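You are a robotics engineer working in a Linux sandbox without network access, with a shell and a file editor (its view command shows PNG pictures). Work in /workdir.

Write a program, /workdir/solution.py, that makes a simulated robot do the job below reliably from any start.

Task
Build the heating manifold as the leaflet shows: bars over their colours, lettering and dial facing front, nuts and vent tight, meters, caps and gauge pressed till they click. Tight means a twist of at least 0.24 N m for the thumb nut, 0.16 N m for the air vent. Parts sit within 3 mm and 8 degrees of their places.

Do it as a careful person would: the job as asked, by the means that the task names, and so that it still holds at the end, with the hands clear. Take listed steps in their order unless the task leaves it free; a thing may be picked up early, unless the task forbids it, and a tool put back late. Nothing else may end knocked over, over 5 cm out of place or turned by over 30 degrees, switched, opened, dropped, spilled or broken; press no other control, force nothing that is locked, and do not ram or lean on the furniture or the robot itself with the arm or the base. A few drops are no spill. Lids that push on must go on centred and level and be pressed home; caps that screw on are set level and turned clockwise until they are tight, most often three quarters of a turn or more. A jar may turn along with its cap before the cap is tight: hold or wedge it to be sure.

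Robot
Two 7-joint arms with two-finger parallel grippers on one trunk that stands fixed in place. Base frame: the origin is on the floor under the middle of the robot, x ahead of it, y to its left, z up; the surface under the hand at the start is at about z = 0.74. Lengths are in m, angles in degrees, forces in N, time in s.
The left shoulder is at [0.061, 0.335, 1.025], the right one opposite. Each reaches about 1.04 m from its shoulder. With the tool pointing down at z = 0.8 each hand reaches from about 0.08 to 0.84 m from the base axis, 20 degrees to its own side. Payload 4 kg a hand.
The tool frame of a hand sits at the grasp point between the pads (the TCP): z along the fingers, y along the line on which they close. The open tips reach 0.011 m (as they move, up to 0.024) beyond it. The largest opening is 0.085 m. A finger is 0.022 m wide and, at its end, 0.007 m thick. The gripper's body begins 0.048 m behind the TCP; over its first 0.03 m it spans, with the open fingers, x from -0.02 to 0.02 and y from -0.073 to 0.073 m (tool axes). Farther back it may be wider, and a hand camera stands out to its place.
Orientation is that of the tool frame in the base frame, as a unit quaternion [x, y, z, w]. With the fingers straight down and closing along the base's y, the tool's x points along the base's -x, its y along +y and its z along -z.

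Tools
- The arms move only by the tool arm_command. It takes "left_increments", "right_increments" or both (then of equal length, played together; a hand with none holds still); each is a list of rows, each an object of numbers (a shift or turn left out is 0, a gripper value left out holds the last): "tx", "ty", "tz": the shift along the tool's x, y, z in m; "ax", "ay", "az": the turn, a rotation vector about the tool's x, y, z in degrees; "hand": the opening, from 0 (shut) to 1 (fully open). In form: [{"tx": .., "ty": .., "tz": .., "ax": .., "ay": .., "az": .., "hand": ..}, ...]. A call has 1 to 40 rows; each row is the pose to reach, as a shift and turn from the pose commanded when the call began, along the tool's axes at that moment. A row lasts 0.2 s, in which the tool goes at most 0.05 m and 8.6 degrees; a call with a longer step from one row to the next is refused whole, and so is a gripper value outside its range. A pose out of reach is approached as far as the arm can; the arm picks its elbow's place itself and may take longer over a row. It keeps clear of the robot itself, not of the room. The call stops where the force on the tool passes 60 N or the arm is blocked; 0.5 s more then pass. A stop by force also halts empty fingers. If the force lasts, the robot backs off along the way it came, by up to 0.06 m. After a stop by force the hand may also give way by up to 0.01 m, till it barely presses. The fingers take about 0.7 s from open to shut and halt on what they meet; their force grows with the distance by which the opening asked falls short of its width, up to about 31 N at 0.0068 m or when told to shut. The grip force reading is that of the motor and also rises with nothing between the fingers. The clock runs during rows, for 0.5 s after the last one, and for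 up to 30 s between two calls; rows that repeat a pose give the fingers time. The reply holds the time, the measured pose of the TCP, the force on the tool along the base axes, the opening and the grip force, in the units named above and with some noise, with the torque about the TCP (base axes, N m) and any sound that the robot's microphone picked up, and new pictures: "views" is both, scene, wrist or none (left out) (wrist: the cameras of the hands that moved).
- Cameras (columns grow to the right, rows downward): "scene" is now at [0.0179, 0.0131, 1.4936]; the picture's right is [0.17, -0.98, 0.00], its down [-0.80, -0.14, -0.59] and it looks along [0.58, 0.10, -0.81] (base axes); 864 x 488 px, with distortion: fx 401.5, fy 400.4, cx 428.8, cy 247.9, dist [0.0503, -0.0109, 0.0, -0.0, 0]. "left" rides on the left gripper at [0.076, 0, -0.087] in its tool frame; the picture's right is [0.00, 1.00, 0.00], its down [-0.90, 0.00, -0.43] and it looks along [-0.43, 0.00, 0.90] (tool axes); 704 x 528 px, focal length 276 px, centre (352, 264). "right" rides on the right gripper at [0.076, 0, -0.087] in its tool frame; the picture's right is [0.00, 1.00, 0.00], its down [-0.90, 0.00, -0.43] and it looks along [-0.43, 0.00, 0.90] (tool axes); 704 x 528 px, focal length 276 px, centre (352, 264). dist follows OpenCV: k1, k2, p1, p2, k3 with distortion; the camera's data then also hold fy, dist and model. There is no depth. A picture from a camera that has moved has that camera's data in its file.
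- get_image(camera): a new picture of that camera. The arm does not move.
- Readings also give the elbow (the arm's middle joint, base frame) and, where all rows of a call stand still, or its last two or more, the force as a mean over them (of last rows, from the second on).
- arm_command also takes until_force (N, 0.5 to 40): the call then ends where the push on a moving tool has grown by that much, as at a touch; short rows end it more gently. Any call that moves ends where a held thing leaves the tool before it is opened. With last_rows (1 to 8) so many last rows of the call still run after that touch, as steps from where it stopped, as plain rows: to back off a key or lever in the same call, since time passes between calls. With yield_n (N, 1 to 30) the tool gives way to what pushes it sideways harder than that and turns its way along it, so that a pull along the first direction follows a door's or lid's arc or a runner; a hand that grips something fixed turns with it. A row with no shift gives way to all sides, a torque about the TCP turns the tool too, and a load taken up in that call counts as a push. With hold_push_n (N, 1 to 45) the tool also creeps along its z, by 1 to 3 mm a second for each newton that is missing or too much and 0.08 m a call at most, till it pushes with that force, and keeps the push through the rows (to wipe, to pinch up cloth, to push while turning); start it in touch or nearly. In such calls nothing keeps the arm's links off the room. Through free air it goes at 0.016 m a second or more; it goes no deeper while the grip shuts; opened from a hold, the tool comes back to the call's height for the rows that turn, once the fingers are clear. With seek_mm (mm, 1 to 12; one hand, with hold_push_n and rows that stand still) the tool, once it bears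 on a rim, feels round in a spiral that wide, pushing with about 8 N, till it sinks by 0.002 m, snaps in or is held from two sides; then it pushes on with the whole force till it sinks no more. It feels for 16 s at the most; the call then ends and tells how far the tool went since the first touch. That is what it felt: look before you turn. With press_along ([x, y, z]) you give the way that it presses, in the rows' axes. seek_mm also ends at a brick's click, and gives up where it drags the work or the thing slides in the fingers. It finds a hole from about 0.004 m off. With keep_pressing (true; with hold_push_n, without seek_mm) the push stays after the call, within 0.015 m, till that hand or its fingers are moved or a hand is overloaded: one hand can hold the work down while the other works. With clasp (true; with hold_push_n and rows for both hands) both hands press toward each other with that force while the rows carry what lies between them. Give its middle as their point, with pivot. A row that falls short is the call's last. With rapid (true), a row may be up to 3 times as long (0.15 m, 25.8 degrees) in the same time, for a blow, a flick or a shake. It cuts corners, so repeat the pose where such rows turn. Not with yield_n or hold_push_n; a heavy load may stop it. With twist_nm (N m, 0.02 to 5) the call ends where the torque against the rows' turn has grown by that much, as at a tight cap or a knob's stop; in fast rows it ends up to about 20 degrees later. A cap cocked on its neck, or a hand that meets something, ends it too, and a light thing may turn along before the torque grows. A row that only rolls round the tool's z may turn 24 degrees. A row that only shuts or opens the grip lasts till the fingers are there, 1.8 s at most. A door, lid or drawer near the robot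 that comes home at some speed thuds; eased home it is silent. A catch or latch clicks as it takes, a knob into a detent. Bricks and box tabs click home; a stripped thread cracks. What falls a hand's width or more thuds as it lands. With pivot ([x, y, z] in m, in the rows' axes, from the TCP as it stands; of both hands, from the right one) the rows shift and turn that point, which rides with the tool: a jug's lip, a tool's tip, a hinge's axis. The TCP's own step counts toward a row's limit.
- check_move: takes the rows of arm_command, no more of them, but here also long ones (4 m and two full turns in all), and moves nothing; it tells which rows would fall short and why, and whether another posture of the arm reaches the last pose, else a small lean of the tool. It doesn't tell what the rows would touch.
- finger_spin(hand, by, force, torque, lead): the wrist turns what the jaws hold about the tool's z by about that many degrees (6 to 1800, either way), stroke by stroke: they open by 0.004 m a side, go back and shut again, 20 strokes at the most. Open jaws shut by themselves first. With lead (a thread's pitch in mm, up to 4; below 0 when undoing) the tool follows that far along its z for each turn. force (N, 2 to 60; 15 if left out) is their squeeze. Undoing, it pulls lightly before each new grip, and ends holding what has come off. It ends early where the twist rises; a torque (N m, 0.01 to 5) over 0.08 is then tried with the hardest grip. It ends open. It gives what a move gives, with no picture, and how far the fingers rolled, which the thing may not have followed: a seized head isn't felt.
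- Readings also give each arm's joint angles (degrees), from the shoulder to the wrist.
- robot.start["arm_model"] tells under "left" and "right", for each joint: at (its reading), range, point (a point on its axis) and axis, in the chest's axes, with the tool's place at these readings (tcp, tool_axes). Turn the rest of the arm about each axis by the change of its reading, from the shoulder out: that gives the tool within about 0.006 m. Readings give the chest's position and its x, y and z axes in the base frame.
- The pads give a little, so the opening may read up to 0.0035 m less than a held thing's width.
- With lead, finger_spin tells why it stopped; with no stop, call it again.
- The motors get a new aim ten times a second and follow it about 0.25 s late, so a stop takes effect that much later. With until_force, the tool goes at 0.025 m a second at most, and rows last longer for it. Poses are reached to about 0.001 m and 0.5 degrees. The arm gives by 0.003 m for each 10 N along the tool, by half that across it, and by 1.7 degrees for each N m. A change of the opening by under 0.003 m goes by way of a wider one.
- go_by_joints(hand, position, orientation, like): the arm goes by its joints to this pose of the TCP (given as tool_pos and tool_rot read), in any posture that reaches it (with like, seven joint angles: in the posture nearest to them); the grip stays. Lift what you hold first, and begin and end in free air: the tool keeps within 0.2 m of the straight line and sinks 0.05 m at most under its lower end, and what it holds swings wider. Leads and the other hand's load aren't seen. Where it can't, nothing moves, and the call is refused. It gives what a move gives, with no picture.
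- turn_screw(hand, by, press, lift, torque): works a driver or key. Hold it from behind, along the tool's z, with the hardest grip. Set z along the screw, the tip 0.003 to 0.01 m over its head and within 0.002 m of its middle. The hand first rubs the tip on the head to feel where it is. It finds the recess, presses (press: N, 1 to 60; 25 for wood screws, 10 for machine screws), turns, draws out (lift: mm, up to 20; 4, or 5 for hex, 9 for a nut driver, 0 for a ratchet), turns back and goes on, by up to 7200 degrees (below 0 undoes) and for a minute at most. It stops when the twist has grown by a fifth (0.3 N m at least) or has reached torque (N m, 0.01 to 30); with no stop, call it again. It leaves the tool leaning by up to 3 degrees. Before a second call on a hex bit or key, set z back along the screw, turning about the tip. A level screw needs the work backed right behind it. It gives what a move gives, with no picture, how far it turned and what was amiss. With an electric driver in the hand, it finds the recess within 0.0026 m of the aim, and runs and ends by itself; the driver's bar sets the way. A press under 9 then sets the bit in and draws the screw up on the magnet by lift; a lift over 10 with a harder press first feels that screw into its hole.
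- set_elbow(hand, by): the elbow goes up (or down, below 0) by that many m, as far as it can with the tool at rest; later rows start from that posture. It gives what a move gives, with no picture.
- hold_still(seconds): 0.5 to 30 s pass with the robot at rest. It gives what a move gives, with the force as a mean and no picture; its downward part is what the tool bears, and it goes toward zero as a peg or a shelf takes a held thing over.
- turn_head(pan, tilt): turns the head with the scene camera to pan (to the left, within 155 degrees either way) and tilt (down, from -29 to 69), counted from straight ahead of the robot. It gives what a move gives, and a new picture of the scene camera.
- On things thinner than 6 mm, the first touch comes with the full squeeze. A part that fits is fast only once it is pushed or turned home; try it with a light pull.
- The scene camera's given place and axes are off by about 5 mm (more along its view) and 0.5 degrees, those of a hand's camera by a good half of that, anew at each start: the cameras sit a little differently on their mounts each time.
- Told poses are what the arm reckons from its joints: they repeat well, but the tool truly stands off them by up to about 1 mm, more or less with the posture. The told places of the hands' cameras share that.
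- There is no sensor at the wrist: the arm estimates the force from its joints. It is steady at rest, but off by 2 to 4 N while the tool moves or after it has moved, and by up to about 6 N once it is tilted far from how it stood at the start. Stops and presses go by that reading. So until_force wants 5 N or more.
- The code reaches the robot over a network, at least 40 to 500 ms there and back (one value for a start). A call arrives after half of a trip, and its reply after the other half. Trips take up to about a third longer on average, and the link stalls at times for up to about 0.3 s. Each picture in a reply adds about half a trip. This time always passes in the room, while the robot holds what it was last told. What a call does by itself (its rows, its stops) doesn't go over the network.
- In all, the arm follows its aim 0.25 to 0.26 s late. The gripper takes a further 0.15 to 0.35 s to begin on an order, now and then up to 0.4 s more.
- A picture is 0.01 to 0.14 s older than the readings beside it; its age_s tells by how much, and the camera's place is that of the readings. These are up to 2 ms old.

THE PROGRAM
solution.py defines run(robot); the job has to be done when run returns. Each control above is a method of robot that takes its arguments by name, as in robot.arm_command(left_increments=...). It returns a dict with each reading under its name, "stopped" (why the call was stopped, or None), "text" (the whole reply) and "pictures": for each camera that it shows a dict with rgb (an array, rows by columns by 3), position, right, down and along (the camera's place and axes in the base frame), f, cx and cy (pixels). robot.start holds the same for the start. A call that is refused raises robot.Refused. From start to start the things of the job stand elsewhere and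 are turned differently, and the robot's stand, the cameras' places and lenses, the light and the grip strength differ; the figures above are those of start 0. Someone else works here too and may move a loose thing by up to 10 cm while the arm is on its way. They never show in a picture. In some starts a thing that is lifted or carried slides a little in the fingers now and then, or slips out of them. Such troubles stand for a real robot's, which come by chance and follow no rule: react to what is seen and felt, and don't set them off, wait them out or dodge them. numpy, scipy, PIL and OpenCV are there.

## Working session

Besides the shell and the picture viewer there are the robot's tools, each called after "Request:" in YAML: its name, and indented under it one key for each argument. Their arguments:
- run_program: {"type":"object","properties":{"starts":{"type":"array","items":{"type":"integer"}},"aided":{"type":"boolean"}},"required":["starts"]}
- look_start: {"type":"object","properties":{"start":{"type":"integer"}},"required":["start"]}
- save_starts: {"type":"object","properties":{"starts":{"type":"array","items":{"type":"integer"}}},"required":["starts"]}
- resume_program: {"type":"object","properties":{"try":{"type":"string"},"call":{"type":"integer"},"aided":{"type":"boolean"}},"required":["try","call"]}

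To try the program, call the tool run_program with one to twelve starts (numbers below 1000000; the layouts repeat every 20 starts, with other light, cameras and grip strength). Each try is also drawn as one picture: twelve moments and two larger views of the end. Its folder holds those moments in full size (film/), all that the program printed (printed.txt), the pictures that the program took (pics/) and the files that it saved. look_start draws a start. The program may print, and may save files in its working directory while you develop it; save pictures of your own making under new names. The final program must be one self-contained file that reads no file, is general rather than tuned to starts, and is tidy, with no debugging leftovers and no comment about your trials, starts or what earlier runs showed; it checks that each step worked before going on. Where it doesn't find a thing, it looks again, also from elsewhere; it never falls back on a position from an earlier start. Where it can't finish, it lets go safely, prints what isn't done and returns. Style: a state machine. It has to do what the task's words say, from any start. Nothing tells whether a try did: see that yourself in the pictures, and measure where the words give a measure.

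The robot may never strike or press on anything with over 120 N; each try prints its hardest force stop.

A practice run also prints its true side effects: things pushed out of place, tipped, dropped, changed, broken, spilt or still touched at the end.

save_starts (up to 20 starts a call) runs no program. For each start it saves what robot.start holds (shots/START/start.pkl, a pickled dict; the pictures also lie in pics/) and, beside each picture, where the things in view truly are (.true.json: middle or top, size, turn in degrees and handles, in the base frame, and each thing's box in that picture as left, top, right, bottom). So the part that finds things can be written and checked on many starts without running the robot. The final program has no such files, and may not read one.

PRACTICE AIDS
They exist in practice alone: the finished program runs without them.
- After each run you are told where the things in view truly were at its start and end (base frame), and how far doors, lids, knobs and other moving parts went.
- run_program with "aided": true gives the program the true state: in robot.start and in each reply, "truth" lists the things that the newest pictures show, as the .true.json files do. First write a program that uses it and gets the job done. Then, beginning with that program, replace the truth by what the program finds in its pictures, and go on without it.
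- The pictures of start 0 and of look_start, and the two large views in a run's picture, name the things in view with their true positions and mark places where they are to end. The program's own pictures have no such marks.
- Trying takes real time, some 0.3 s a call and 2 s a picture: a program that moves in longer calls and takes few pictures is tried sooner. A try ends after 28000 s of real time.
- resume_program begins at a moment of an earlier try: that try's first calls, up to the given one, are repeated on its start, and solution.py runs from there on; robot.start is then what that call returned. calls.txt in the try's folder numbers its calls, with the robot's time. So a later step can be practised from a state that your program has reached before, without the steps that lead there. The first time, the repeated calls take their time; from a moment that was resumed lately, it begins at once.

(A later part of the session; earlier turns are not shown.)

```bash
cd /workdir; cat src/d_bench.py
```

```text
# ----------------------------------------------------------------------------
# What stands on the bench
# ----------------------------------------------------------------------------

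CELL = 5                 # of the height map
NOWHERE = pose(2000)     # stands for the pose of what has not been seen yet


@dataclass(eq=False)
class Thing:
    kind: Kind
    place: np.ndarray
    holder: "Thing" = None          # the bracket, rack or stand with which it goes; itself if it lies on one by chance

    def root(self):
        return self.holder or self

    def middle(self):
        corners = self.kind.shape.corners
        return carry(self.place, (corners.min(0) + corners.max(0)) / 2)

    def footprint(self):
        return cv2.convexHull(np.float32(carry(self.place, self.kind.shape.corners)[:, :2]))

    def overlaps(self, other):
        return cv2.intersectConvexConvex(self.footprint(), other.footprint())[0] > 100

    def right_way_round(self, view, known):
        """This thing or its twin, as the picture tells, or else as it was known to be."""
        if not self.kind.twin:
            return self
        twin = Thing(self.kind.twin[0], self.place @ self.kind.twin[1])
        return max((self, twin), key=lambda thing: sense(view, thing.kind, thing.place) + 0.4 * any(
            old.kind is thing.kind and alike(old.place, thing.place, 15, 90 if old.kind.repeat else 180) for old in known))

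    def blends(self, other, view):
        """Whether the two cover much the same part of a picture."""
        hulls = [cv2.convexHull(np.float32(view.project(carry(thing.place, thing.kind.shape.corners))))
                 for thing in (self, other)]
        return cv2.intersectConvexConvex(*hulls)[0] > 0.5 * min(map(cv2.contourArea, hulls))


def turns(kind, step):
    return [pose(yaw=yaw) for yaw in np.arange(0, kind.repeat or 1, step)]


def spun(kind, place):
    """The pose changed about the thing's middle in the ways that its colours may not tell apart."""
    middle = pose(*kind.paint[0][1].mean(0)[:2])
    span = norm(carry(inv(middle), kind.shape.corners)[:, :2], axis=1).max()
    step = 180 if kind.part is STRAP else min(20, 500 / span)
    return [place @ middle @ turn @ inv(middle) for turn in turns(kind, step)]


def fit_part(views, kind, places, spread, blockers):
    """A part's best fit. A strap is also tried farther along itself, since its long edges match anywhere."""
    best = best_fit(views, kind.shape, places, spread, 4, blockers)
    if kind.part is STRAP:
        best = best_fit(views, kind.shape, [best[0] @ pose(x) for x in (0, -6, 6)], spread, 4, blockers)
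    return best


def resting(part, place):
    """A part at any pose, as the kind whose way of resting is nearest to that."""
    if part is COLLAR and tilt_of(place) > 90:
        place = place @ pose(z=part.shape.corners[:, 2].max(), pitch=180)
    spins = [pose(yaw=yaw) for yaw in range(0, 360, part.repeat if part.repeat > 60 else 15)]
    things = [Thing(part, place)] + [Thing(kind, place @ spin @ inv(kind.rest))
                                     for kind in FALLEN if kind.part is part for spin in spins]
    return min(things, key=lambda thing: round(tilt_of(thing.place)))


def cells(points):
    """Column and row of each point in the height map."""
    return np.int32(np.clip(np.rint(points[:, :2] / CELL) + [0, 200], 0, [239, 399]))


class Bench:
    def __init__(self):
        self.leaflet, self.bracket, self.rack = NOWHERE, Thing(BRACKET, NOWHERE), Thing(RACK, NOWHERE)
        bars = [Thing(kind, raised(NOWHERE, STAND_Z), Thing(STAND, NOWHERE)) for kind in (RED_BAR, BLUE_BAR)]
        self.things = [self.bracket, self.rack, *bars, *(bar.holder for bar in bars),
                       *(Thing(kind, NOWHERE @ slot, self.rack) for kind, slot in RACKED)]
        self.missing = [self.rack, *(bar.holder for bar in bars)]   # holders that have to be found
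        self.astray = set()                                         # parts that may have fallen over
        self.mirages = []                                           # parts that seemed to be at a spot but were not

    def located(self):
        return [thing for thing in self.things if thing.root() not in self.missing]

    def shapes(self, *without):
        return [(thing.kind.shape, thing.place) for thing in self.located() if thing not in without]

    def loose(self):
        return [thing for thing in self.things if thing.kind.grips and not thing.holder]

    def shift(self, thing, place):
        """Note a thing's new pose; all that goes with it follows. Returns the change."""
        change = place @ inv(thing.place)
        for other in self.things:
            if other.root() is thing.root():
                other.place = change @ other.place
        return change

    # -- room

    def floor(self, step):
        """Spots of the bench that the leaflet, the boxes and the walls leave free."""
        spots = dots(range(-660, 76, step), range(-620, 612, step), [0])
        return carry(self.leaflet, spots[(spots[:, 0] < -8) | (abs(spots[:, 1]) > 218)])

    def relief(self, *without):
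        """A map of how high things reach."""
        heights = np.full((400, 240), BENCH_Z, np.float32)
        solids = [carry(place, prism.corners) for shape, place in self.shapes(*without) + [(LEAFLET_STEPS, self.leaflet)]
                  for prism in shape.prisms]
        for corners in sorted(solids, key=lambda corners: corners[:, 2].max()):
            cv2.fillConvexPoly(heights, cv2.convexHull(cells(corners)), float(corners[:, 2].max()))
        return heights

    def free_spots(self, thing):
        """Places with room around them; first those that are nearest to both arms."""
        room = CELL * cv2.distanceTransform(np.uint8(self.relief(thing) <= BENCH_Z), cv2.DIST_L2, 5)
        spots = dots(range(350, 700, 10), range(-350, 351, 10), [BENCH_Z])
        room = room[tuple(cells(spots).T[::-1])] - norm(thing.kind.shape.corners[:, :2], axis=1).max()
        cost = norm(abs(spots[:, :2]) + [-60, 335], axis=1) + 5 * np.maximum(70 - room, 0)
        chosen = []
        for spot in spots[room > 20][np.argsort(cost[room > 20])]:
            if len(chosen) < 8 and all(norm(spot - other) > 110 for other in chosen):
                chosen.append(spot)
        return chosen

    def way_out(self, thing, level, enough):
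        """The short shift that gives a thing the most room, or enough, from all that is higher than `level`."""
        room = CELL * cv2.distanceTransform(np.uint8(self.relief(thing) < level), cv2.DIST_L2, 5)
        outline = carry(thing.place, thing.kind.shape.skin)
        shifts = np.vstack([np.c_[circle(distance), np.zeros(24)] for distance in (0, 8, 15, 25, 40)])
        scores = [min(room[tuple(cells(outline + shift).T[::-1])].min(), enough) - 0.1 * norm(shift) for shift in shifts]
        return pose(*shifts[np.argmax(scores)])

    def gaps(self, shape, place, *without):
        """How far the hand's shape at this pose stays from each thing near it."""
        gaps = [LEAFLET.shape.gap(carry(inv(self.leaflet) @ place, shape.skin)).min()]
        extent = norm(shape.corners @ place[:2, :3].T, axis=1).max()
        for other, where in self.shapes(*without):
            if apart(place, where) < other.radius + extent:
                relative = inv(where) @ place
                gaps.append(min(other.gap(carry(relative, shape.skin)).min(),
                                shape.gap(carry(inv(relative), other.skin)).min()))
        return np.array(gaps)

    # -- finding things

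    def clear(self, view, *without):
        """The pixels that no known thing but these covers."""
        return view.clear(self.shapes(*without) + [(Shape(LEAFLET.shape.drawn), self.leaflet)])

    def find_missing(self, views):
        """Look for the missing holders, each as a whole with what it holds."""
        for root in list(self.missing):
            group = [(thing.kind, inv(root.place) @ thing.place) for thing in self.things if thing.root() is root]
            shape = sum((kind.shape.moved(place) for kind, place in group[1:]), group[0][0].shape.moved(group[0][1]))
            paint = [(colour, carry(place, points)) for kind, place in group if kind.shape.radius > 100
                     for colour, points in kind.paint]
            whole = Kind("whole", shape, paint, 360 if root is self.bracket else 180)
            sights = [(view, self.clear(view, *self.loose())) for view in views]
            fits = [best_fit([min(views, key=lambda view: apart(view.place, place))], shape,
                             [place, place @ pose(yaw=180)], (6, 6, 0, 3), 12, self.shapes(*self.loose()))
                    for place in [root.place, *candidates(sights, whole, turns(whole, 5), self.floor(7), 0.55)[:3]]]
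            place, quality = max(fits, key=lambda result: result[1])
            if quality > 0.55:
                self.shift(root, place)
                self.missing.remove(root)

    def track(self, view, thing, reach, blockers=()):
        """Fit a large thing to a picture, within `reach` of its known pose; returns the change, or None."""
        place, quality = fit([view], thing.kind.shape, thing.place, (reach / 2, reach / 2, 1, reach / 8), reach,
                             self.shapes(thing) + list(blockers))
        return self.shift(thing, place) if quality > 0.38 else None

    def match(self, view, thing, spread, heights=(0,)):
        """Where a picture shows a part near its known pose, or that much higher; None if it doesn't."""
        kind, (colour, points) = thing.kind, thing.kind.paint[0]
        best, least = None, 0.3 if thing.holder else 0.45
        for height, yaw in itertools.product(heights, (0, 20, -20) if kind.repeat == 60 else (0,)):
            place, quality = fit([view], kind.shape, thing.place @ pose(z=height, yaw=yaw),
                                 (*spread, 6 * bool(kind.repeat)), 4, self.shapes(thing))
            score = quality * colour_share([(view, view.clear())], colour, carry(place, points)) - 0.08 * bool(height)
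            if score > least:
                best, least = place, score
        return best

    def check_rack(self, view, kinds):
        """Look whether parts of these kinds stand in their holes."""
        for kind, slot in RACKED:
            thing = Thing(kind, self.rack.place @ slot, self.rack)
            vacant = all(apart(thing.place, other.place) > 15 for other in self.things)
            if kind in kinds and vacant and self.match(view, thing, (2, 2, 0)) is not None:
                self.things.append(thing)

    def guesses(self, view, clear):
        """Kinds and poses that the colours of a picture suggest. Fallen parts are only told from nearby."""
        spots = self.floor(3)
        busy = cv2.dilate(np.uint8(clear & ~view.colours["bench"]), np.ones((5, 5)))
        spots = spots[view.read(busy, view.project(spots + [0, 0, 12])) > 0]
        distances = norm(spots - view.place[:3, 3], axis=1)
        for kind in (*SCATTERED, *(kind for kind in (METER, VENT, GAUGE, *FALLEN) if kind.part in self.astray)):
            near = distances < (520 if kind in SCATTERED else min(420, 1.7 * (view.place[2, 3] - BENCH_Z)))
            rests = turns(kind, 4 if kind.part is STRAP else 12 if kind.repeat > 60 else 60)
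            for place in candidates([(view, clear)], kind, rests, spots[near], 0.55):
                yield from ((kind, seed) for seed in spun(kind, place))

    def notice(self, view):
        """Bring the loose parts up to date with a picture; returns those that it shows."""
        known, clear = self.shapes(*self.loose()), self.clear(view, *self.loose())
        for thing in self.loose():
            if colour_share([(view, clear)], "bench", carry(thing.place, thing.kind.paint[0][1])) > 0.7:
                self.things.remove(thing)
        loose, found = self.loose(), []
        for kind, place in [(old.kind, old.place) for old in loose] + [*self.guesses(view, clear)]:
            whole = view.sees(carry(inv(view.place) @ place, kind.shape.skin[::3]))[1].mean() > 0.8
            if whole and stands_out(view, clear, kind, place) > 0.5:
                place, quality = fit_part([view], kind, [place], (3, 3, 0, 10 * bool(kind.repeat)), known)
                distinct = stands_out(view, clear, kind, place)
                least = 0.6 if kind.part is STRAP and STRAP in self.astray else 0.7
                if quality > 0.5 and distinct > least and quality + distinct > least + 0.7:
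                    thing = Thing(kind, place).right_way_round(view, loose)
                    familiar = any(old.kind is thing.kind and apart(old.place, place) < 5 for old in loose)
                    found.append((quality + distinct + 0.1 * sense(view, thing.kind, thing.place) + 0.05 * familiar, thing))
        fresh = []
        for _, thing in sorted(found, key=lambda entry: -entry[0]):
            rivals = fresh + [old for old in loose if thing.kind.righting and old.kind.part is not thing.kind.part]
            if not any(thing.overlaps(other) or thing.blends(other, view) for other in rivals):
                fresh.append(thing)
        self.things = [old for old in self.things if old not in loose or not any(map(old.overlaps, fresh))] + fresh
        return fresh

    def find_perched(self, views, part, around, reach):
        """Look in several pictures for a part that lies anyhow, as on something or against it.

        Returns how well the likeliest pose matches (0 to 1) and the thing at that pose, or None.
        """
        known, best = self.shapes(), (0.0, None)
        solids = known + [(LEAFLET.shape, self.leaflet)]
        scans = [Scan(view, solids) for view in views]
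        spots = np.random.default_rng(0).uniform((-reach, -reach, 0), (reach, reach, 1), (1000 * reach, 3)) + [*around[:2], 0]
        tops = cv2.dilate(self.relief(), np.ones((9, 9)))[tuple(cells(spots).T[::-1])] + 35
        spots[:, 2] = BENCH_Z + 8 + spots[:, 2] * (tops - BENCH_Z - 8)
        for places in hunt(scans, part, spots):
            place, quality = fit_part(views, part, places, (3, 3, 3, 10 * bool(part.repeat), 10, 10), known)
            seen, hits = np.array([scan.colours(part, place[None])[:, 0] for scan in scans]).T
            skin, thing = carry(place, part.shape.skin), resting(part, place)
            gap = min(skin[:, 2].min() - BENCH_Z, *(shape.gap(carry(inv(where), skin)).min() for shape, where in solids))
            score = quality * hits.sum() / max(seen.sum(), 0.5)
            new = all(kind is not part or norm(thing.middle() - spot) > 10 for kind, spot in self.mirages)
            if score > best[0] and np.sort(seen)[-2] > 0.2 and -7 < gap < 6 and new:
                best = score, thing
        return best
```

```bash
cd /workdir; cat src/e_arm.py src/f_plan.py
```

```text
# ----------------------------------------------------------------------------
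# The arms
# ----------------------------------------------------------------------------

MOUNT = pose(76.3, 0, -86.5, pitch=-25.5) @ pose(yaw=90)   # the hand camera in the tool frame, as told
FARTHEST, NEAREST = 722.0, 270.0                           # of the wrist from the shoulder


class Setback(Exception):
    """A step did not go as planned."""


def course(stops, speed):
    """Rows of x, y, z, yaw, lean and roll from the first stop through the others, easing in and out of each leg."""
    rows = [stops[0]]
    for stop in stops[1:]:
        here = rows[-1]
        count = max(norm((stop - here)[:3]) / speed, norm((stop - here)[3:]) / 7.0)
        if count > 0.02:
            paces = np.ones(int(np.ceil(count + 0.8)))
            paces[[0, -1]] = 0.6
            rows += [here + share * (stop - here) for share in np.cumsum(paces) / paces.sum()]
    return np.array(rows)


def thinned(poses):
    """The way from the first pose on, with further poses wherever a step is too long for one row."""
    result = []
    for last, tool in zip(poses, poses[1:]):
        turn, shift = Rotation.from_matrix(last[:3, :3].T @ tool[:3, :3]).as_rotvec(), (tool - last)[:3, 3]
        count = int(max(np.degrees(norm(turn)) / 8.0, norm(shift) / 47.0)) + 1
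        result += [frame(last[:3, :3] @ Rotation.from_rotvec(turn * share).as_matrix(), last[:3, 3] + shift * share)
                   for share in np.arange(1, count + 1) / count]
    return result or poses


def expect_free(reply):
    if reply["stopped"]:
        raise Setback(reply["stopped"])


class Arm:
    def __init__(self, robot, side):
        self.robot, self.side = robot, side
        self.sign = 1 if side == "left" else -1
        model = robot.start["arm_model"][side]
        chest = frame(np.array(robot.start["chest axes"]).T, 1000 * np.array(robot.start["chest position"]))
        self.shoulder, elbow, wrist, tcp = carry(chest, 1000 * np.array([*model["point"][1::2], model["tcp"]]))
        self.upper, self.fore, self.hand = norm(elbow - self.shoulder), norm(wrist - elbow), norm(tcp - wrist)
        self.mount, self.bench_tint = MOUNT, None
        self.datum = np.zeros(3)    # the told position less the one that agrees with BENCH_Z
        self.calibrated = self.parked = self.clicked = False
        self.read(robot.start)

    def read(self, reply):
        self.reply = reply
        rotation = Rotation.from_quat(reply[self.side + "_tool_rot"])
        self.tool = frame(rotation.as_matrix(), 1000 * np.array(reply[self.side + "_tool_pos"]) - self.datum)
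        self.width = 1000 * reply[self.side + "_gripper_width"]
        self.joints = reply[self.side + "_joint angles"]
        self.clicked |= "snap" in str(reply.get("heard"))
        return reply

    def call(self, control, **arguments):
        self.parked = False
        try:
            return self.read(getattr(self.robot, control)(**arguments))
        except self.robot.Refused as refusal:
            raise Setback(f"{control} was refused: {refusal}")

    def view(self):
        """The hand camera's picture of the last reply."""
        picture = self.reply["pictures"][self.side]
        tool = frame((camera_place(picture) @ inv(MOUNT))[:3, :3], self.tool[:3, 3])
        view = View(picture, tool @ self.mount, [(gripper_shape(round(self.width), False), tool)], self.bench_tint)
        self.bench_tint = view.bench_tint
        return view

    # -- reach

    def wrist(self, tool):
        return tool[:3, 3] - self.hand * tool[:3, 2] - self.shoulder

    def winding(self, tool):
        """The hand's yaw from the arm's plane, 0 to 360; the last joint's stop lies at 0."""
        return (yaw_of(tool) - heading(self.wrist(tool))) % 360

    def wrist_angles(self, tool):
        """The last three joint angles at a pose, with the elbow on top."""
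        wrist, upper, fore = self.wrist(tool), self.upper, self.fore
        reach = np.clip(norm(wrist), NEAREST / 2, FARTHEST)
        bend = np.degrees(np.arccos((reach ** 2 - upper ** 2 - fore ** 2) / (2 * upper * fore)))
        lift = np.degrees(np.arccos(wrist[2] / norm(wrist))
                          - np.arccos((reach ** 2 + upper ** 2 - fore ** 2) / (2 * reach * upper)))
        hand = pose(yaw=heading(wrist), pitch=lift + bend).T @ tool
        return heading(hand[:2, 2]), tilt_of(hand), heading([hand[2, 0], -hand[2, 1]])

    def within_reach(self, tool, about=None):
        """The pose tilted about a point (the TCP) just enough to be reached, and that tilt."""
        about = tool[:3, 3] if about is None else about
        outward = pose(*about, heading(about - self.shoulder))
        tilted, tilt = tool, 0.0
        while norm(self.wrist(tilted)) > FARTHEST and tilt < 50:
            tilt += 0.25
            tilted = outward @ pose(pitch=-tilt) @ inv(outward) @ tool
        return tilted, tilt

    def coordinates(self, tool=None):
        """x, y, z, yaw, lean and roll of a pose or of the hand, with the yaw counted so as not to cross the stop."""
        winding = 180 - self.sign * self.joints[6] if tool is None else self.winding(tool)
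        tool = self.tool if tool is None else tool
        yaw, pitch, roll = Rotation.from_matrix((tool @ pose(pitch=180))[:3, :3]).as_euler("ZYX", degrees=True)
        near = heading(self.wrist(tool)) + winding
        return np.array([*tool[:3, 3], near + wrap(yaw - near), -pitch, roll])

    # -- motion

    def follow(self, poses, opening=None, **options):
        """Go through the poses, one row each."""
        while poses:
            rows = []
            for tool in poses[:40]:
                step = inv(self.tool) @ tool
                turn = Rotation.from_matrix(step[:3, :3]).as_rotvec(degrees=True)
                if norm(turn) > 160:
                    break
                rows.append(dict(zip(("tx", "ty", "tz", "ax", "ay", "az"), map(float, [*step[:3, 3] / 1000, *turn]))))
                if opening is not None:
                    rows[-1]["hand"] = float(min(opening / FULL_OPENING, 1))
            poses = poses[len(rows):]
            extras = {key: value for key, value in options.items() if key != "views" or not poses}
            if self.call("arm_command", **{self.side + "_increments": rows}, **extras)["stopped"]:
                break
        return self.reply

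    def travel(self, target, clearance, cruise, depth, **options):
        """Go to the target, or above it, keeping the TCP over the height that `clearance` asks of each pose.

        The hand turns and crosses nearly upright, no deeper in than x = `depth`, and no lower than `cruise`;
        where that is None, as low as may be.
        """
        def needed(stop):
            return clearance(self.within_reach(tool_pose(*stop[:2], max(stop[2], BENCH_Z + 150), *stop[3:]))[0])

        self.raise_elbow()
        here, there = self.coordinates(), self.coordinates(target)
        there[2] = max(there[2], needed(there))
        corners = [np.r_[min(depth, stop[0]), stop[1:4], np.clip(stop[4:], -15, 15)] for stop in (here, there)]
        if norm((there - here)[:2]) < 50 and abs(wrap(there[3] - here[3])) < 20:
            corners, cruise, there[3] = [], 0.0, here[3] + wrap(there[3] - here[3])
        way = course([here, *corners, there], 38)
        between = [0.0, *map(needed, (way[1:] + way[:-1]) / 2), 0.0]
        lows = np.max([list(map(needed, way)), between[1:], between[:-1]], 0)
        if cruise is None:
            lows[0], lows[-1], way[:, 2] = max(lows[0], here[2]), there[2], min(here[2], there[2])
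        else:
            lows[1:-1] = np.maximum(lows[1:-1], cruise)
        rows = np.arange(len(way))
        way[:, 2] = np.maximum(way[:, 2], (lows - 24 * np.maximum(abs(rows[:, None] - rows) - 0.5, 0)).max(1))
        stops = [*course([here, way[0]], 38)[1:], *way[1:], *course([way[-1], there], 38)[1:]]
        poses = thinned([self.tool] + [self.within_reach(tool_pose(*stop))[0] for stop in stops])
        expect_free(self.follow(poses, **options))
        if not alike(self.tool, poses[-1], 9, 3):
            raise Setback(f"the {self.side} arm fell short of its goal")

    def line(self, target, speed, about=None, **options):
        """Straight to the target, tilted about a point if it is out of reach."""
        here, there = self.coordinates(), self.coordinates(self.within_reach(target, about)[0])
        there[3] = here[3] + wrap(there[3] - here[3])
        poses = [tool_pose(*stop) for stop in course([here, there], speed)]
        return self.follow(poses[1:] or poses, **options)

    def grip(self, opening, **options):
        return self.follow([self.tool], opening, **options)

    def raise_elbow(self):
        """Keep the elbow above the line from shoulder to wrist, away from walls."""
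        if abs(self.joints[2]) > 25:
            self.call("set_elbow", hand=self.side, by=0.3)

    def twisted(self):
        """Whether the upper arm is turned so far about itself that the elbow would swing wide."""
        return abs(self.joints[2]) > 60

    def untwist(self):
        """With the upper arm upright, the first joint takes over the third one's turn."""
        with contextlib.suppress(Setback):
            self.call("go_by_joints", hand=self.side, position=self.reply[self.side + "_tool_pos"],
                      orientation=self.reply[self.side + "_tool_rot"],
                      like=[self.joints[0] - self.joints[2], 0, 0, *self.joints[3:]])


# ----------------------------------------------------------------------------
# The leaflet's steps, and choosing an arm and a grip for each move
# ----------------------------------------------------------------------------

@dataclass(eq=False)
class Job:
    name: str
    kind: Kind
    base: "Job"             # whose part carries this one; None for the bracket
    seat: np.ndarray        # in the frame of that part
    entry: float            # it may first touch this far above its seat
    short: float = 4.5      # and it is on once it is this near
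    clicks: bool = False
    twist: float = 0.0      # N m that it has to resist once it is screwed tight
    thread: float = 0.0     # it rests this far above its seat before it is screwed down
    thing: Thing = None     # the part, once it is set on
    turning: bool = False   # it has been turned onto its thread
    fast: bool = False      # it has clicked, is tight or needs neither
    sure: bool = False      # it has been seen or felt there since
    done: bool = False


def leaflet_jobs():
    red = Job("red bar", RED_BAR, None, pose(0, -ROW_Y, CRADLE_Z), 22)
    blue = Job("blue bar", BLUE_BAR, None, pose(0, ROW_Y, CRADLE_Z), 22)
    studs, ports = list(enumerate((-STUD_X, STUD_X), 1)), list(enumerate(PORT_X[:3], 1))
    return [red, blue,
            *(Job(f"strap {n}", STRAP, None, pose(x, 0, 66, 90), 27, 2.0) for n, x in studs),
            *(Job(f"thumb nut {n}", NUT, None, pose(x, 0, 81.7), 17, twist=0.24, thread=7.5) for n, x in studs),
            *(Job(f"insert {n}", INSERT, blue, pose(x, 0, 31, 30), 13) for n, x in ports),
            *(Job(f"cap {n}", CAP, blue, pose(x, 0, 30), 32, clicks=True) for n, x in ports),
            Job("air vent", VENT, blue, pose(PORT_X[3], 0, 32), 13, twist=0.16, thread=4.9),
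            *(Job(f"meter {n}", METER, red, pose(x, 0, 32, 30), 13, clicks=True) for n, x in ports),
            *(Job(f"collar {n}", COLLAR, red, pose(x, 0, 30), 62) for n, x in ports),
            Job("gauge", GAUGE, red, pose(PORT_X[3], 0, 32), 13, clicks=True)]


@dataclass(eq=False)
class Plan:
    arm: Arm
    thing: Thing
    grip: Grip
    goal: np.ndarray        # the thing's pose as it is let go
    result: Thing = None    # what then stands on the bench or in stock; None on the manifold
    swing: int = 0          # how far the hand can turn it to either side
    rough: bool = False     # any hold will do


def same_poses(kind, place):
    """The poses at which a kind is as it is at this one."""
    return [place @ pose(yaw=yaw) for yaw in range(0, 360, kind.repeat or 15)]


def squeezed(held, grip):
    """The pose in the tool's frame that a part takes as the fingers centre and square it."""
    pinch = (grip.place @ grip.pinch())[:3, 3]
    turn = Rotation.align_vectors([[0, 1, 0]], [held[:3, :3] @ grip.place[:3, 1]])[0].as_matrix() @ held[:3, :3]
    return frame(turn, carry(held, pinch) * [1, 0, 1] - turn @ pinch)


def makeshift_grips(thing):
    """Pinches from any side and on any end of a thing."""
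    skin, middle = carry(thing.place, thing.kind.shape.skin), thing.middle()
    tips, result = max(skin[:, 2].min() + 2, middle[2] - 8), []
    for grip, x in itertools.product(grips(0, 0), (0, 7, -7, 14, -14, 21, -21)):
        pinch = pose(*middle[:2], tips, yaw_of(grip.place)) @ pose(x) @ pose(yaw=-yaw_of(grip.place)) @ grip.place @ grip.pinch()
        points = carry(inv(pinch), skin)
        between = points[(abs(points[:, 0]) < 9) & (points[:, 2] < INSET), 1]
        if len(between) > 0.15 * len(skin) and 14 < (width := np.ptp(between)) < 70:
            tool = pinch @ pose(0, between.min() + width / 2, INSET - gripper_tip(width))
            result.append(Grip(inv(thing.place) @ tool, width, round(width + 10), grip.cost / 2 + abs(x) + width / 2))
    return result


def reach_in(kind, grip):
    """How far the hand has to back out of a grip to be clear of the part."""
    points = carry(inv(grip.place), kind.shape.skin)
    return gripper_tip(grip.width) - points[abs(points[:, 0]) < 20, 2].min() + 5


def posture_cost(arm, tool, rise, most_tilt):
    """How awkward a pose is for an arm that must also reach `rise` higher; infinite if it cannot."""
    wrist = arm.wrist(tool)
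    across = max(0.0, -arm.sign * tool[1, 3], -arm.sign * (wrist + arm.shoulder)[1])
    ahead = (wrist + arm.shoulder)[0] - across / 2
    if across > 270 or ahead < 100 or not NEAREST < norm(wrist) < FARTHEST + 40 or not 35 <= arm.winding(tool) <= 325:
        return np.inf
    twist, nod, spin = arm.wrist_angles(tool)
    tilt = arm.within_reach(raised(tool, rise))[1] / most_tilt
    if tilt > 1 or abs(twist) > 100 or not 20 <= nod <= 112 or abs(spin) > 145:
        return np.inf
    return 20 * tilt + 80 * tilt ** 2 + (spin / 60) ** 2 + (twist / 40) ** 2 + (across / 100) ** 2


class Planner:
    """Weighs the ways to take one thing and to set it down. Tool poses that have failed count against a way."""

    def __init__(self, bench, arms, thing, failed):
        self.bench, self.arms, self.thing, self.failed = bench, arms, thing, failed
        self.known = {}

    def crowding(self, grip, tool):
        hand = gripper_shape(grip.opening)
        if carry(tool, hand.corners)[:, 2].min() < BENCH_Z + 1:
            return np.inf
        gaps = self.bench.gaps(hand, tool, self.thing)
        return np.inf if gaps.min() < 1 else 0.5 * (np.maximum(9 - gaps, 0) ** 2).sum()

    def cost(self, arm, grip, place, rise, most_tilt):
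        tool = place @ grip.place
        key = (arm, grip.opening, rise, most_tilt, np.int32(np.rint(tool * 50)).tobytes())
            cost = posture_cost(arm, tool, rise, most_tilt)
            if cost < np.inf:
                failures = sum(other is arm and alike(tool, where, 25, 25) for other, where in self.failed)
                cost += self.crowding(grip, tool) + (60 * failures if failures < 2 else np.inf)
            self.known[key] = cost

    def best(self, grips, goals, rise):
        """The best plan among the grips and the goals, each a pose and what results there; or None."""
        least, best = np.inf, None
        for grip, arm in itertools.product(sorted(grips, key=lambda grip: grip.cost), self.arms):
            if grip.cost >= least:
                break
            first = grip.cost + self.cost(arm, grip, self.thing.place, 15, 8)
            for goal, result in goals:
                if first < least and (total := first + self.cost(arm, grip, goal, rise, 3.5)) < least:
                    least, best = total, Plan(arm, self.thing, grip, goal, result)
        return best

    def to_seat(self, seat, rise):
        kind = self.thing.kind
        return self.best(kind.grips, [(goal, None) for goal in same_poses(kind, seat)], rise)

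    def righting_cost(self, kind, place):
        """How awkward it is to right a part on the spot."""
        goals = [pose(*place[:3, 3], yaw) @ kind.righting.release for yaw in range(0, 360, 30)]
        return min(grip.cost + self.cost(arm, grip, place, 15, 8) + min(self.cost(arm, grip, goal, 15, 3.5) for goal in goals)
                   for grip in kind.righting.grips for arm in self.arms)

    def to_bench(self, way):
        """A move to a free spot, if possible such that the next one can be made from there."""
        thing = self.thing
        spots = [spot for spot in self.bench.free_spots(thing)
                 if way.result is not thing.kind or norm(spot - thing.place[:3, 3]) > 30]
        for handy, choice in itertools.product((True, False), (spots[:3], spots[3:])):
            results = [Thing(way.result, pose(*spot, yaw)) for spot in choice for yaw in range(0, 360, 30)]
            if handy and way.result.righting:
                results = [result for result in results if self.righting_cost(way.result, result.place) < 60]
            plan = self.best(way.grips, [(result.place @ way.release, result) for result in results], 15)
            if plan:
                return plan
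        return None

    def next_move(self, seat, rise):
        """Straight to the seat if that can be done, else turned upright or brought to a better spot."""
        thing, kind = self.thing, self.thing.kind
        if kind.righting:
            thing.place = min(same_poses(kind, thing.place), key=lambda place: self.righting_cost(kind, place))
        plan = self.to_bench(kind.righting) if kind.righting else self.to_seat(seat, rise)
        cramped = plan and kind.righting and self.crowding(plan.grip, thing.place @ plan.grip.place) > 8 and all(
            norm(spot - thing.place[:3, 3]) > 25 for spot in self.bench.free_spots(thing))
        if (not plan or cramped or thing.holder is thing) and kind not in (RED_BAR, BLUE_BAR):
            return self.aside() or plan or kind.part is not STRAP and self.aside(makeshift=True) or self.to_drag()
        return plan

    def aside(self, makeshift=False):
        """A move to a free spot, the same way up."""
        thing = self.thing
        plan = self.to_bench(Way(makeshift_grips(thing) if makeshift else thing.kind.grips, pose(), thing.kind))
        return plan and replace(plan, rough=makeshift or thing.holder is thing)

    def to_drag(self):
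        """For a thing that leaves no room for a grip: the shut fingers press on its top and draw it into the open."""
        kind, place = self.thing.kind, self.thing.place
        goal = self.bench.way_out(self.thing, place[2, 3] + 5, 35) @ place
        touches = grips(0, kind.shape.corners[:, 2].max(), leans=(0, 15, -15), slack=0)
        middle = pose(*kind.paint[0][1].mean(0)[:2])
        return self.best([replace(grip, place=middle @ grip.place) for grip in touches], [(goal, self.thing)], 15)

    def in_place(self):
        """A grip on the thing where it sits."""
        return self.best(self.thing.kind.grips, [(self.thing.place, None)], 0)

    def to_turn(self):
        """The grip on a round thing that allows the longest strokes about its axis."""
        plans, spot = [], self.thing.place[:3, 3]
        for arm, grip in itertools.product(self.arms, self.thing.kind.grips):
            if abs(wrap(yaw_of(grip.place) - 180)) < 1:
                grip, place = replace(grip, opening=round(grip.width + 9)), pose(*spot, heading(spot - arm.shoulder))
                costs = np.cumsum([sum(self.cost(arm, grip, place @ pose(yaw=side * yaw), 0, 2.5) for side in (1, -1))
                                   for yaw in range(0, 76, 15)])
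                steps = np.isfinite(costs).sum() - 1
                if steps >= 2:
                    plans.append((grip.cost + costs[steps] / steps / 4 - 10 * steps, Plan(arm, self.thing, grip, place, swing=15 * steps)))
        return min(plans, key=lambda entry: entry[0], default=(0, None))[1]
```

```bash
cd /workdir; head -300 src/g_machine.py
```

```text
# ----------------------------------------------------------------------------
# The state machine. Each state is a method that returns the next one.
# ----------------------------------------------------------------------------

MOST_TRIES = 12          # setbacks and extra moves in one job
PITCH = 1.25             # of the threads


class Builder:
    def __init__(self, robot):
        self.robot = robot
        self.arms = [Arm(robot, side) for side in ("left", "right")]
        self.bench, self.jobs = Bench(), leaflet_jobs()
        self.arm, self.job, self.plan = self.arms[0], None, None
        self.calibrated = False
        self.held = None        # the pose of the carried part in the tool's frame
        self.inside = False     # the fingers are at a part
        self.spots = None       # where a search has yet to look
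        self.clues = []         # where it begins
        self.suspect = None     # what it may have found
        self.failed = []        # arms and tool poses at which this job has met a setback
        self.tries = 0

    def run(self, state):
        while state:
            try:
                state = state()
            except Setback as setback:
                print(f"{self.job.name if self.job else 'survey'}: {setback}")
                self.tries += 1
                state = self.recover if self.tries < MOST_TRIES + 3 else self.finish

    # -- getting to know the bench

    def survey(self):
        """Find the leaflet and the bracket with the head camera."""
        for arm in self.arms:
            self.park(arm)
        for pan, tilt in ((0, 52), (15, 45), (-15, 58)):
            picture = self.arm.call("turn_head", pan=pan, tilt=tilt)["pictures"]["scene"]
            view = View(picture, camera_place(picture), [(gripper_shape(FULL_OPENING), arm.tool) for arm in self.arms])
            sights, area = [(view, view.clear())], (range(200, 1000, 6), range(-750, 750, 6), [BENCH_Z])
            leaflets = candidates(sights, LEAFLET, [pose()], dots(*area), 0.7)
            brackets = candidates(sights, BRACKET, turns(BRACKET, 5), dots(*area), 0.65)
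            if leaflets and brackets:
                self.bench.leaflet, self.bench.bracket.place = leaflets[0], brackets[0]
                return self.calibrate
        raise Setback("the bracket or the leaflet is not in sight")

    def calibrate(self):
        """Look round with each hand, and learn from the bracket just where its camera sits."""
        bench, overviews, all_views = self.bench, [], []
        for arm in self.arms[::-1]:
            self.use(arm)
            tools = [bench.leaflet @ tool_pose(x, arm.sign * 320, 300, 180, lean) for x, lean in ((-400, 0), (-150, -8))]
            middle = bench.bracket.place[:3, 3]
            for winding, lean, aside in ((180, -20, 20), (110, 20, 0), (50, 0, 0), (260, 15, 0)):
                tools.append(tool_pose(*middle, heading(middle - arm.shoulder) + winding, lean) @ pose(aside, 0, -185))
            views = [self.picture(tool) for tool in tools]
            nearby = candidates([(view, view.clear()) for view in views[2:]], BRACKET,
                                [bench.bracket.place @ pose(yaw=yaw) for yaw in np.arange(-6, 6.1, 1.5)],
                                dots(range(-42, 43, 3), range(-42, 43, 3), [0]), 0.6)
            if not nearby:
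                raise Setback("the bracket is not where it was seen")
            terms = [(view, lambda x, view=view: inv(view.place @ pose(*x[:6])) @ nearby[0] @ pose(*x[6:]))
                     for view in views]
            x, quality = align(BRACKET.shape, terms, (3, 3, 4, 0.15, 0.15, 0.15, 10, 10, 3, 2), 20)
            if quality < 0.5:
                raise Setback(f"the {arm.side} camera could not be set true")
            bench.bracket.place = raised(nearby[0] @ pose(*x[6:]), -x[8])
            arm.mount = arm.mount @ pose(*x[:6])
            arm.datum[2] += x[8]
            arm.read(arm.reply)
            for view in views:
                view.place = raised(view.place @ pose(*x[:6]), -x[8])
            overviews.append(views[1])
            all_views = views[2:] + all_views + views[:2]
        leaflets = candidates([(view, view.clear()) for view in overviews], LEAFLET, [bench.leaflet],
                              dots(range(-44, 45, 2), range(-160, 161, 2), [0]), 0.6)
        if leaflets:
            bench.leaflet = fit(overviews, LEAFLET.shape, leaflets[0], (5, 5), 5)[0]
        bench.find_missing(overviews)
        for view in all_views:
            bench.notice(view)
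        self.calibrated = True
        return self.choose

    def search(self):
        """Look at the next spot for what is lacking."""
        bench, views = self.bench, []
        spot, winding = self.spots.pop(0)
        for view in self.views_around(spot, BENCH_Z + 160, (winding, winding - 100)):
            views.append(view)
            bench.find_missing([view])
            bench.check_rack(view, self.lacking())
            bench.notice(view)
            if not self.lacking() & bench.astray:
                return self.choose
        if bench.bracket not in bench.missing:
            finds = [bench.find_perched(views, part, spot, 130) for part in self.lacking() & bench.astray]
            score, self.suspect = max(finds, key=lambda find: find[0])
            if score > 0.42:
                return self.examine
        return self.choose

    def examine(self):
        """Look closely and from all sides at what may be a fallen part."""
        bench, part, spot = self.bench, self.suspect.kind.part, self.suspect.middle()
        views = []
        for view in self.views_around(spot, spot[2] + 80, (80, 180, 280)):
            views.append(view)
            bench.notice(view)
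        if part in self.lacking():
            score, thing = bench.find_perched(views, part, spot, 30)
            if score > 0.52:
                for view in views:
                    thing = thing.right_way_round(view, [thing])
                thing.holder = thing
                bench.things.append(thing)
            else:
                bench.mirages.append((part, spot))
        return self.choose

    # -- one part after the other

    def choose(self):
        """Decide what comes next."""
        bench = self.bench
        self.job, self.plan = next((job for job in self.jobs if not job.done), None), None
        if not self.job or self.tries >= MOST_TRIES:
            return self.finish
        if not self.calibrated:
            return self.survey
        if not bench.missing and not self.lacking():
            self.spots, self.clues = None, []
        elif self.spots is None:
            self.spots = self.search_spots()
        if self.spots:
            return self.search
        bench.missing = [thing for thing in bench.missing if apart(thing.place, NOWHERE) < 1]
        if self.job.thing:
            return self.inspect
        taken = [job.thing for job in self.jobs]
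        things = [thing for thing in bench.located() if thing.kind.part is self.job.kind and thing not in taken]
        things.sort(key=lambda thing: (not thing.kind.righting and thing.holder is not thing,
                                       apart(thing.place, self.seat_place())))
        in_the_way = [other for other in bench.loose() for thing in things
                      if apart(other.place, thing.place) < other.kind.shape.radius + thing.kind.shape.radius + 15]
        for thing in things + in_the_way:
            self.plan = self.plan_move(thing, self.arms)
            if self.plan:
                return self.approach
        self.tries += 3
        self.spots = self.search_spots()
        raise Setback(f"no {self.job.kind.name} " + ("can be taken hold of" if things else "is in sight"))

    def approach(self):
        """Go over the part and see just where it is."""
        bench, plan, thing = self.bench, self.plan, self.plan.thing
        self.use(plan.arm)
        for extra in (0, 50):
            view = self.picture(raised(self.hover(plan), extra))
            shown = [other for other in ([] if thing.holder else bench.notice(view))
                     if other.kind is thing.kind and apart(other.place, thing.place) < 15]
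            if shown:
                thing = shown[0]
                break
            if thing not in bench.things:
                return self.miss(thing)
            place = bench.match(view, thing, (3, 3, 0))
            if place is not None:
                thing.place = place
                break
        else:
            return self.miss(thing)
        if thing.kind.part is GAUGE and GAUGE in bench.astray:
            self.look_at_dial(thing)
        self.plan = self.plan_move(thing, [self.arm])
        if not self.plan:
            raise Setback(f"the {thing.kind.name} is out of this hand's reach")
        return self.grasp if self.plan.grip.width else self.drag

    def drag(self):
        """Draw a part away from what hems it in."""
        arm, plan = self.arm, self.plan
        tool = plan.thing.place @ plan.grip.place
        self.travel(self.hover(plan))
        arm.grip(0)
        self.inside = True
        expect_free(arm.line(raised(tool, 8), 10))
        arm.line(raised(tool, -8), 2.5, until_force=6)
        arm.line(plan.goal @ inv(plan.thing.place) @ arm.tool, 3, hold_push_n=7)
        plan.thing.place, self.failed = plan.goal, []
        self.tries += 1
        self.withdraw()
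        return self.choose

    def grasp(self):
        arm, plan = self.arm, self.plan
        self.enter(15)
        held = squeezed(inv(arm.tool) @ plan.thing.place, plan.grip)
        if plan.rough:
            self.bench.astray.add(plan.thing.kind.part)
            top = carry(plan.thing.place, plan.thing.kind.shape.corners)[:, 2].max()
            arm.line(self.bench.way_out(plan.thing, top, 7) @ raised(arm.tool, 1), 4, until_force=10)
            expect_free(arm.line(raised(arm.tool, 15), 4, until_force=14))
        self.held = held
        self.bench.things.remove(plan.thing)
        expect_free(arm.line(raised(arm.tool, 22), 8))
        self.tries += bool(plan.result)
        return self.set_down if plan.result else self.carry

    def carry(self):
        """Bring the part over its seat, and see how it and the manifold lie."""
        job, plan = self.job, self.plan
        for extra, reach in ((22, 4), (50, 10)):
            view = self.picture(raised(plan.goal @ inv(self.held), job.entry + extra))
            self.follow_slide(view)
            change = self.bench.track(view, self.base(), reach, [(job.kind.shape, self.arm.tool @ self.held)])
            if change is not None:
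                plan.goal = change @ plan.goal
                return self.seat
        self.miss_manifold()
        raise Setback("the manifold is not where it was")

    def seat(self):
        arm, job, plan = self.arm, self.job, self.plan
        if not self.lower(job.entry, job.short) and not (self.tries % 3 and "two sides" in str(arm.reply["stopped"])):
            expect_free(arm.line(raised(arm.tool, job.entry), 8))
            self.tries += 1
            if self.tries % 3:
                return self.carry
            self.bench.astray.add(job.kind)
            self.miss_manifold()
            raise Setback("it does not go on")
        self.held = None
        self.set_on(Thing(job.kind, plan.goal))
        return self.press if job.clicks else self.release

    def press(self):
        """Push the part home, harder at each further try."""
        if not self.arm.clicked:
            self.arm.line(raised(self.arm.tool, -9), 1.5, until_force=min(18 + 8 * self.tries, 38))
        return self.release

    def tighten(self):
        """Run the part down with a light grip; then turn it with the hardest, past the point where the fingers slip."""
        job, swing, grip = self.job, self.plan.swing, self.plan.grip
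        height = max(0.0, (job.thing.place - self.seat_place())[2, 3])
        strokes = int(np.ceil((height + 0.3) / PITCH * 180 / swing))
        job.turning, idle = True, [0.0]
        for _ in range(strokes):
            self.turn(swing, grip.opening)
            idle.append(self.turn(-swing, grip.width - 3.5, height / strokes))
        swing = min(swing, 45)
        for _ in range(5):
            self.turn(swing, grip.opening)
            twists = sorted(self.turn(yaw, 0) for yaw in np.linspace(swing, -swing, 9)[1:])
            if np.mean(twists[-4:]) - np.median(idle) >= job.twist:
                job.fast = True
                return self.release
        raise Setback("it does not get tight")

    def release(self):
        self.withdraw()
        self.job.fast |= self.job.clicks and self.arm.clicked
        return self.inspect

    def inspect(self):
        """Look at the part on its seat. Where a doubt remains, or it isn't fast yet, the fingers go back to it."""
        job, bench = self.job, self.bench
        seen = None
        for view in self.views_of(job.thing):
            place = bench.match(view, job.thing, (2, 2, 3), (0, 7, 13))
            if place is not None:
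                seen = place
                if apart(place, job.thing.place) < 2.6 and abs(place - job.thing.place)[2, 3] < 3.5:
                    job.sure = True
                    break
        else:
            if seen is not None and job.turning:
                job.thing.place, job.fast = seen, job.fast and self.tries > 2
                self.tries += 1
            elif seen is not None and not (job.fast and job.clicks) and self.tries < 6:
                job.thing.place, job.thing = seen, None
                raise Setback("it does not sit as it should")
        if not job.fast or not job.sure:
            return self.regrip if self.tries < MOST_TRIES else self.finish
        job.done, self.tries, self.failed = True, 0, []
        return self.choose

    def regrip(self):
        """Take hold of the part where it sits: to screw it down, to try it with a light pull or to feel that it is there."""
        job = self.job
        planner = Planner(self.bench, self.arms, job.thing, self.failed)
        self.plan = planner.to_turn() if job.twist else planner.in_place()
        if not self.plan:
            raise Setback("no hand can get at it")
        job.thing.place = self.plan.goal
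        self.use(self.plan.arm)
```

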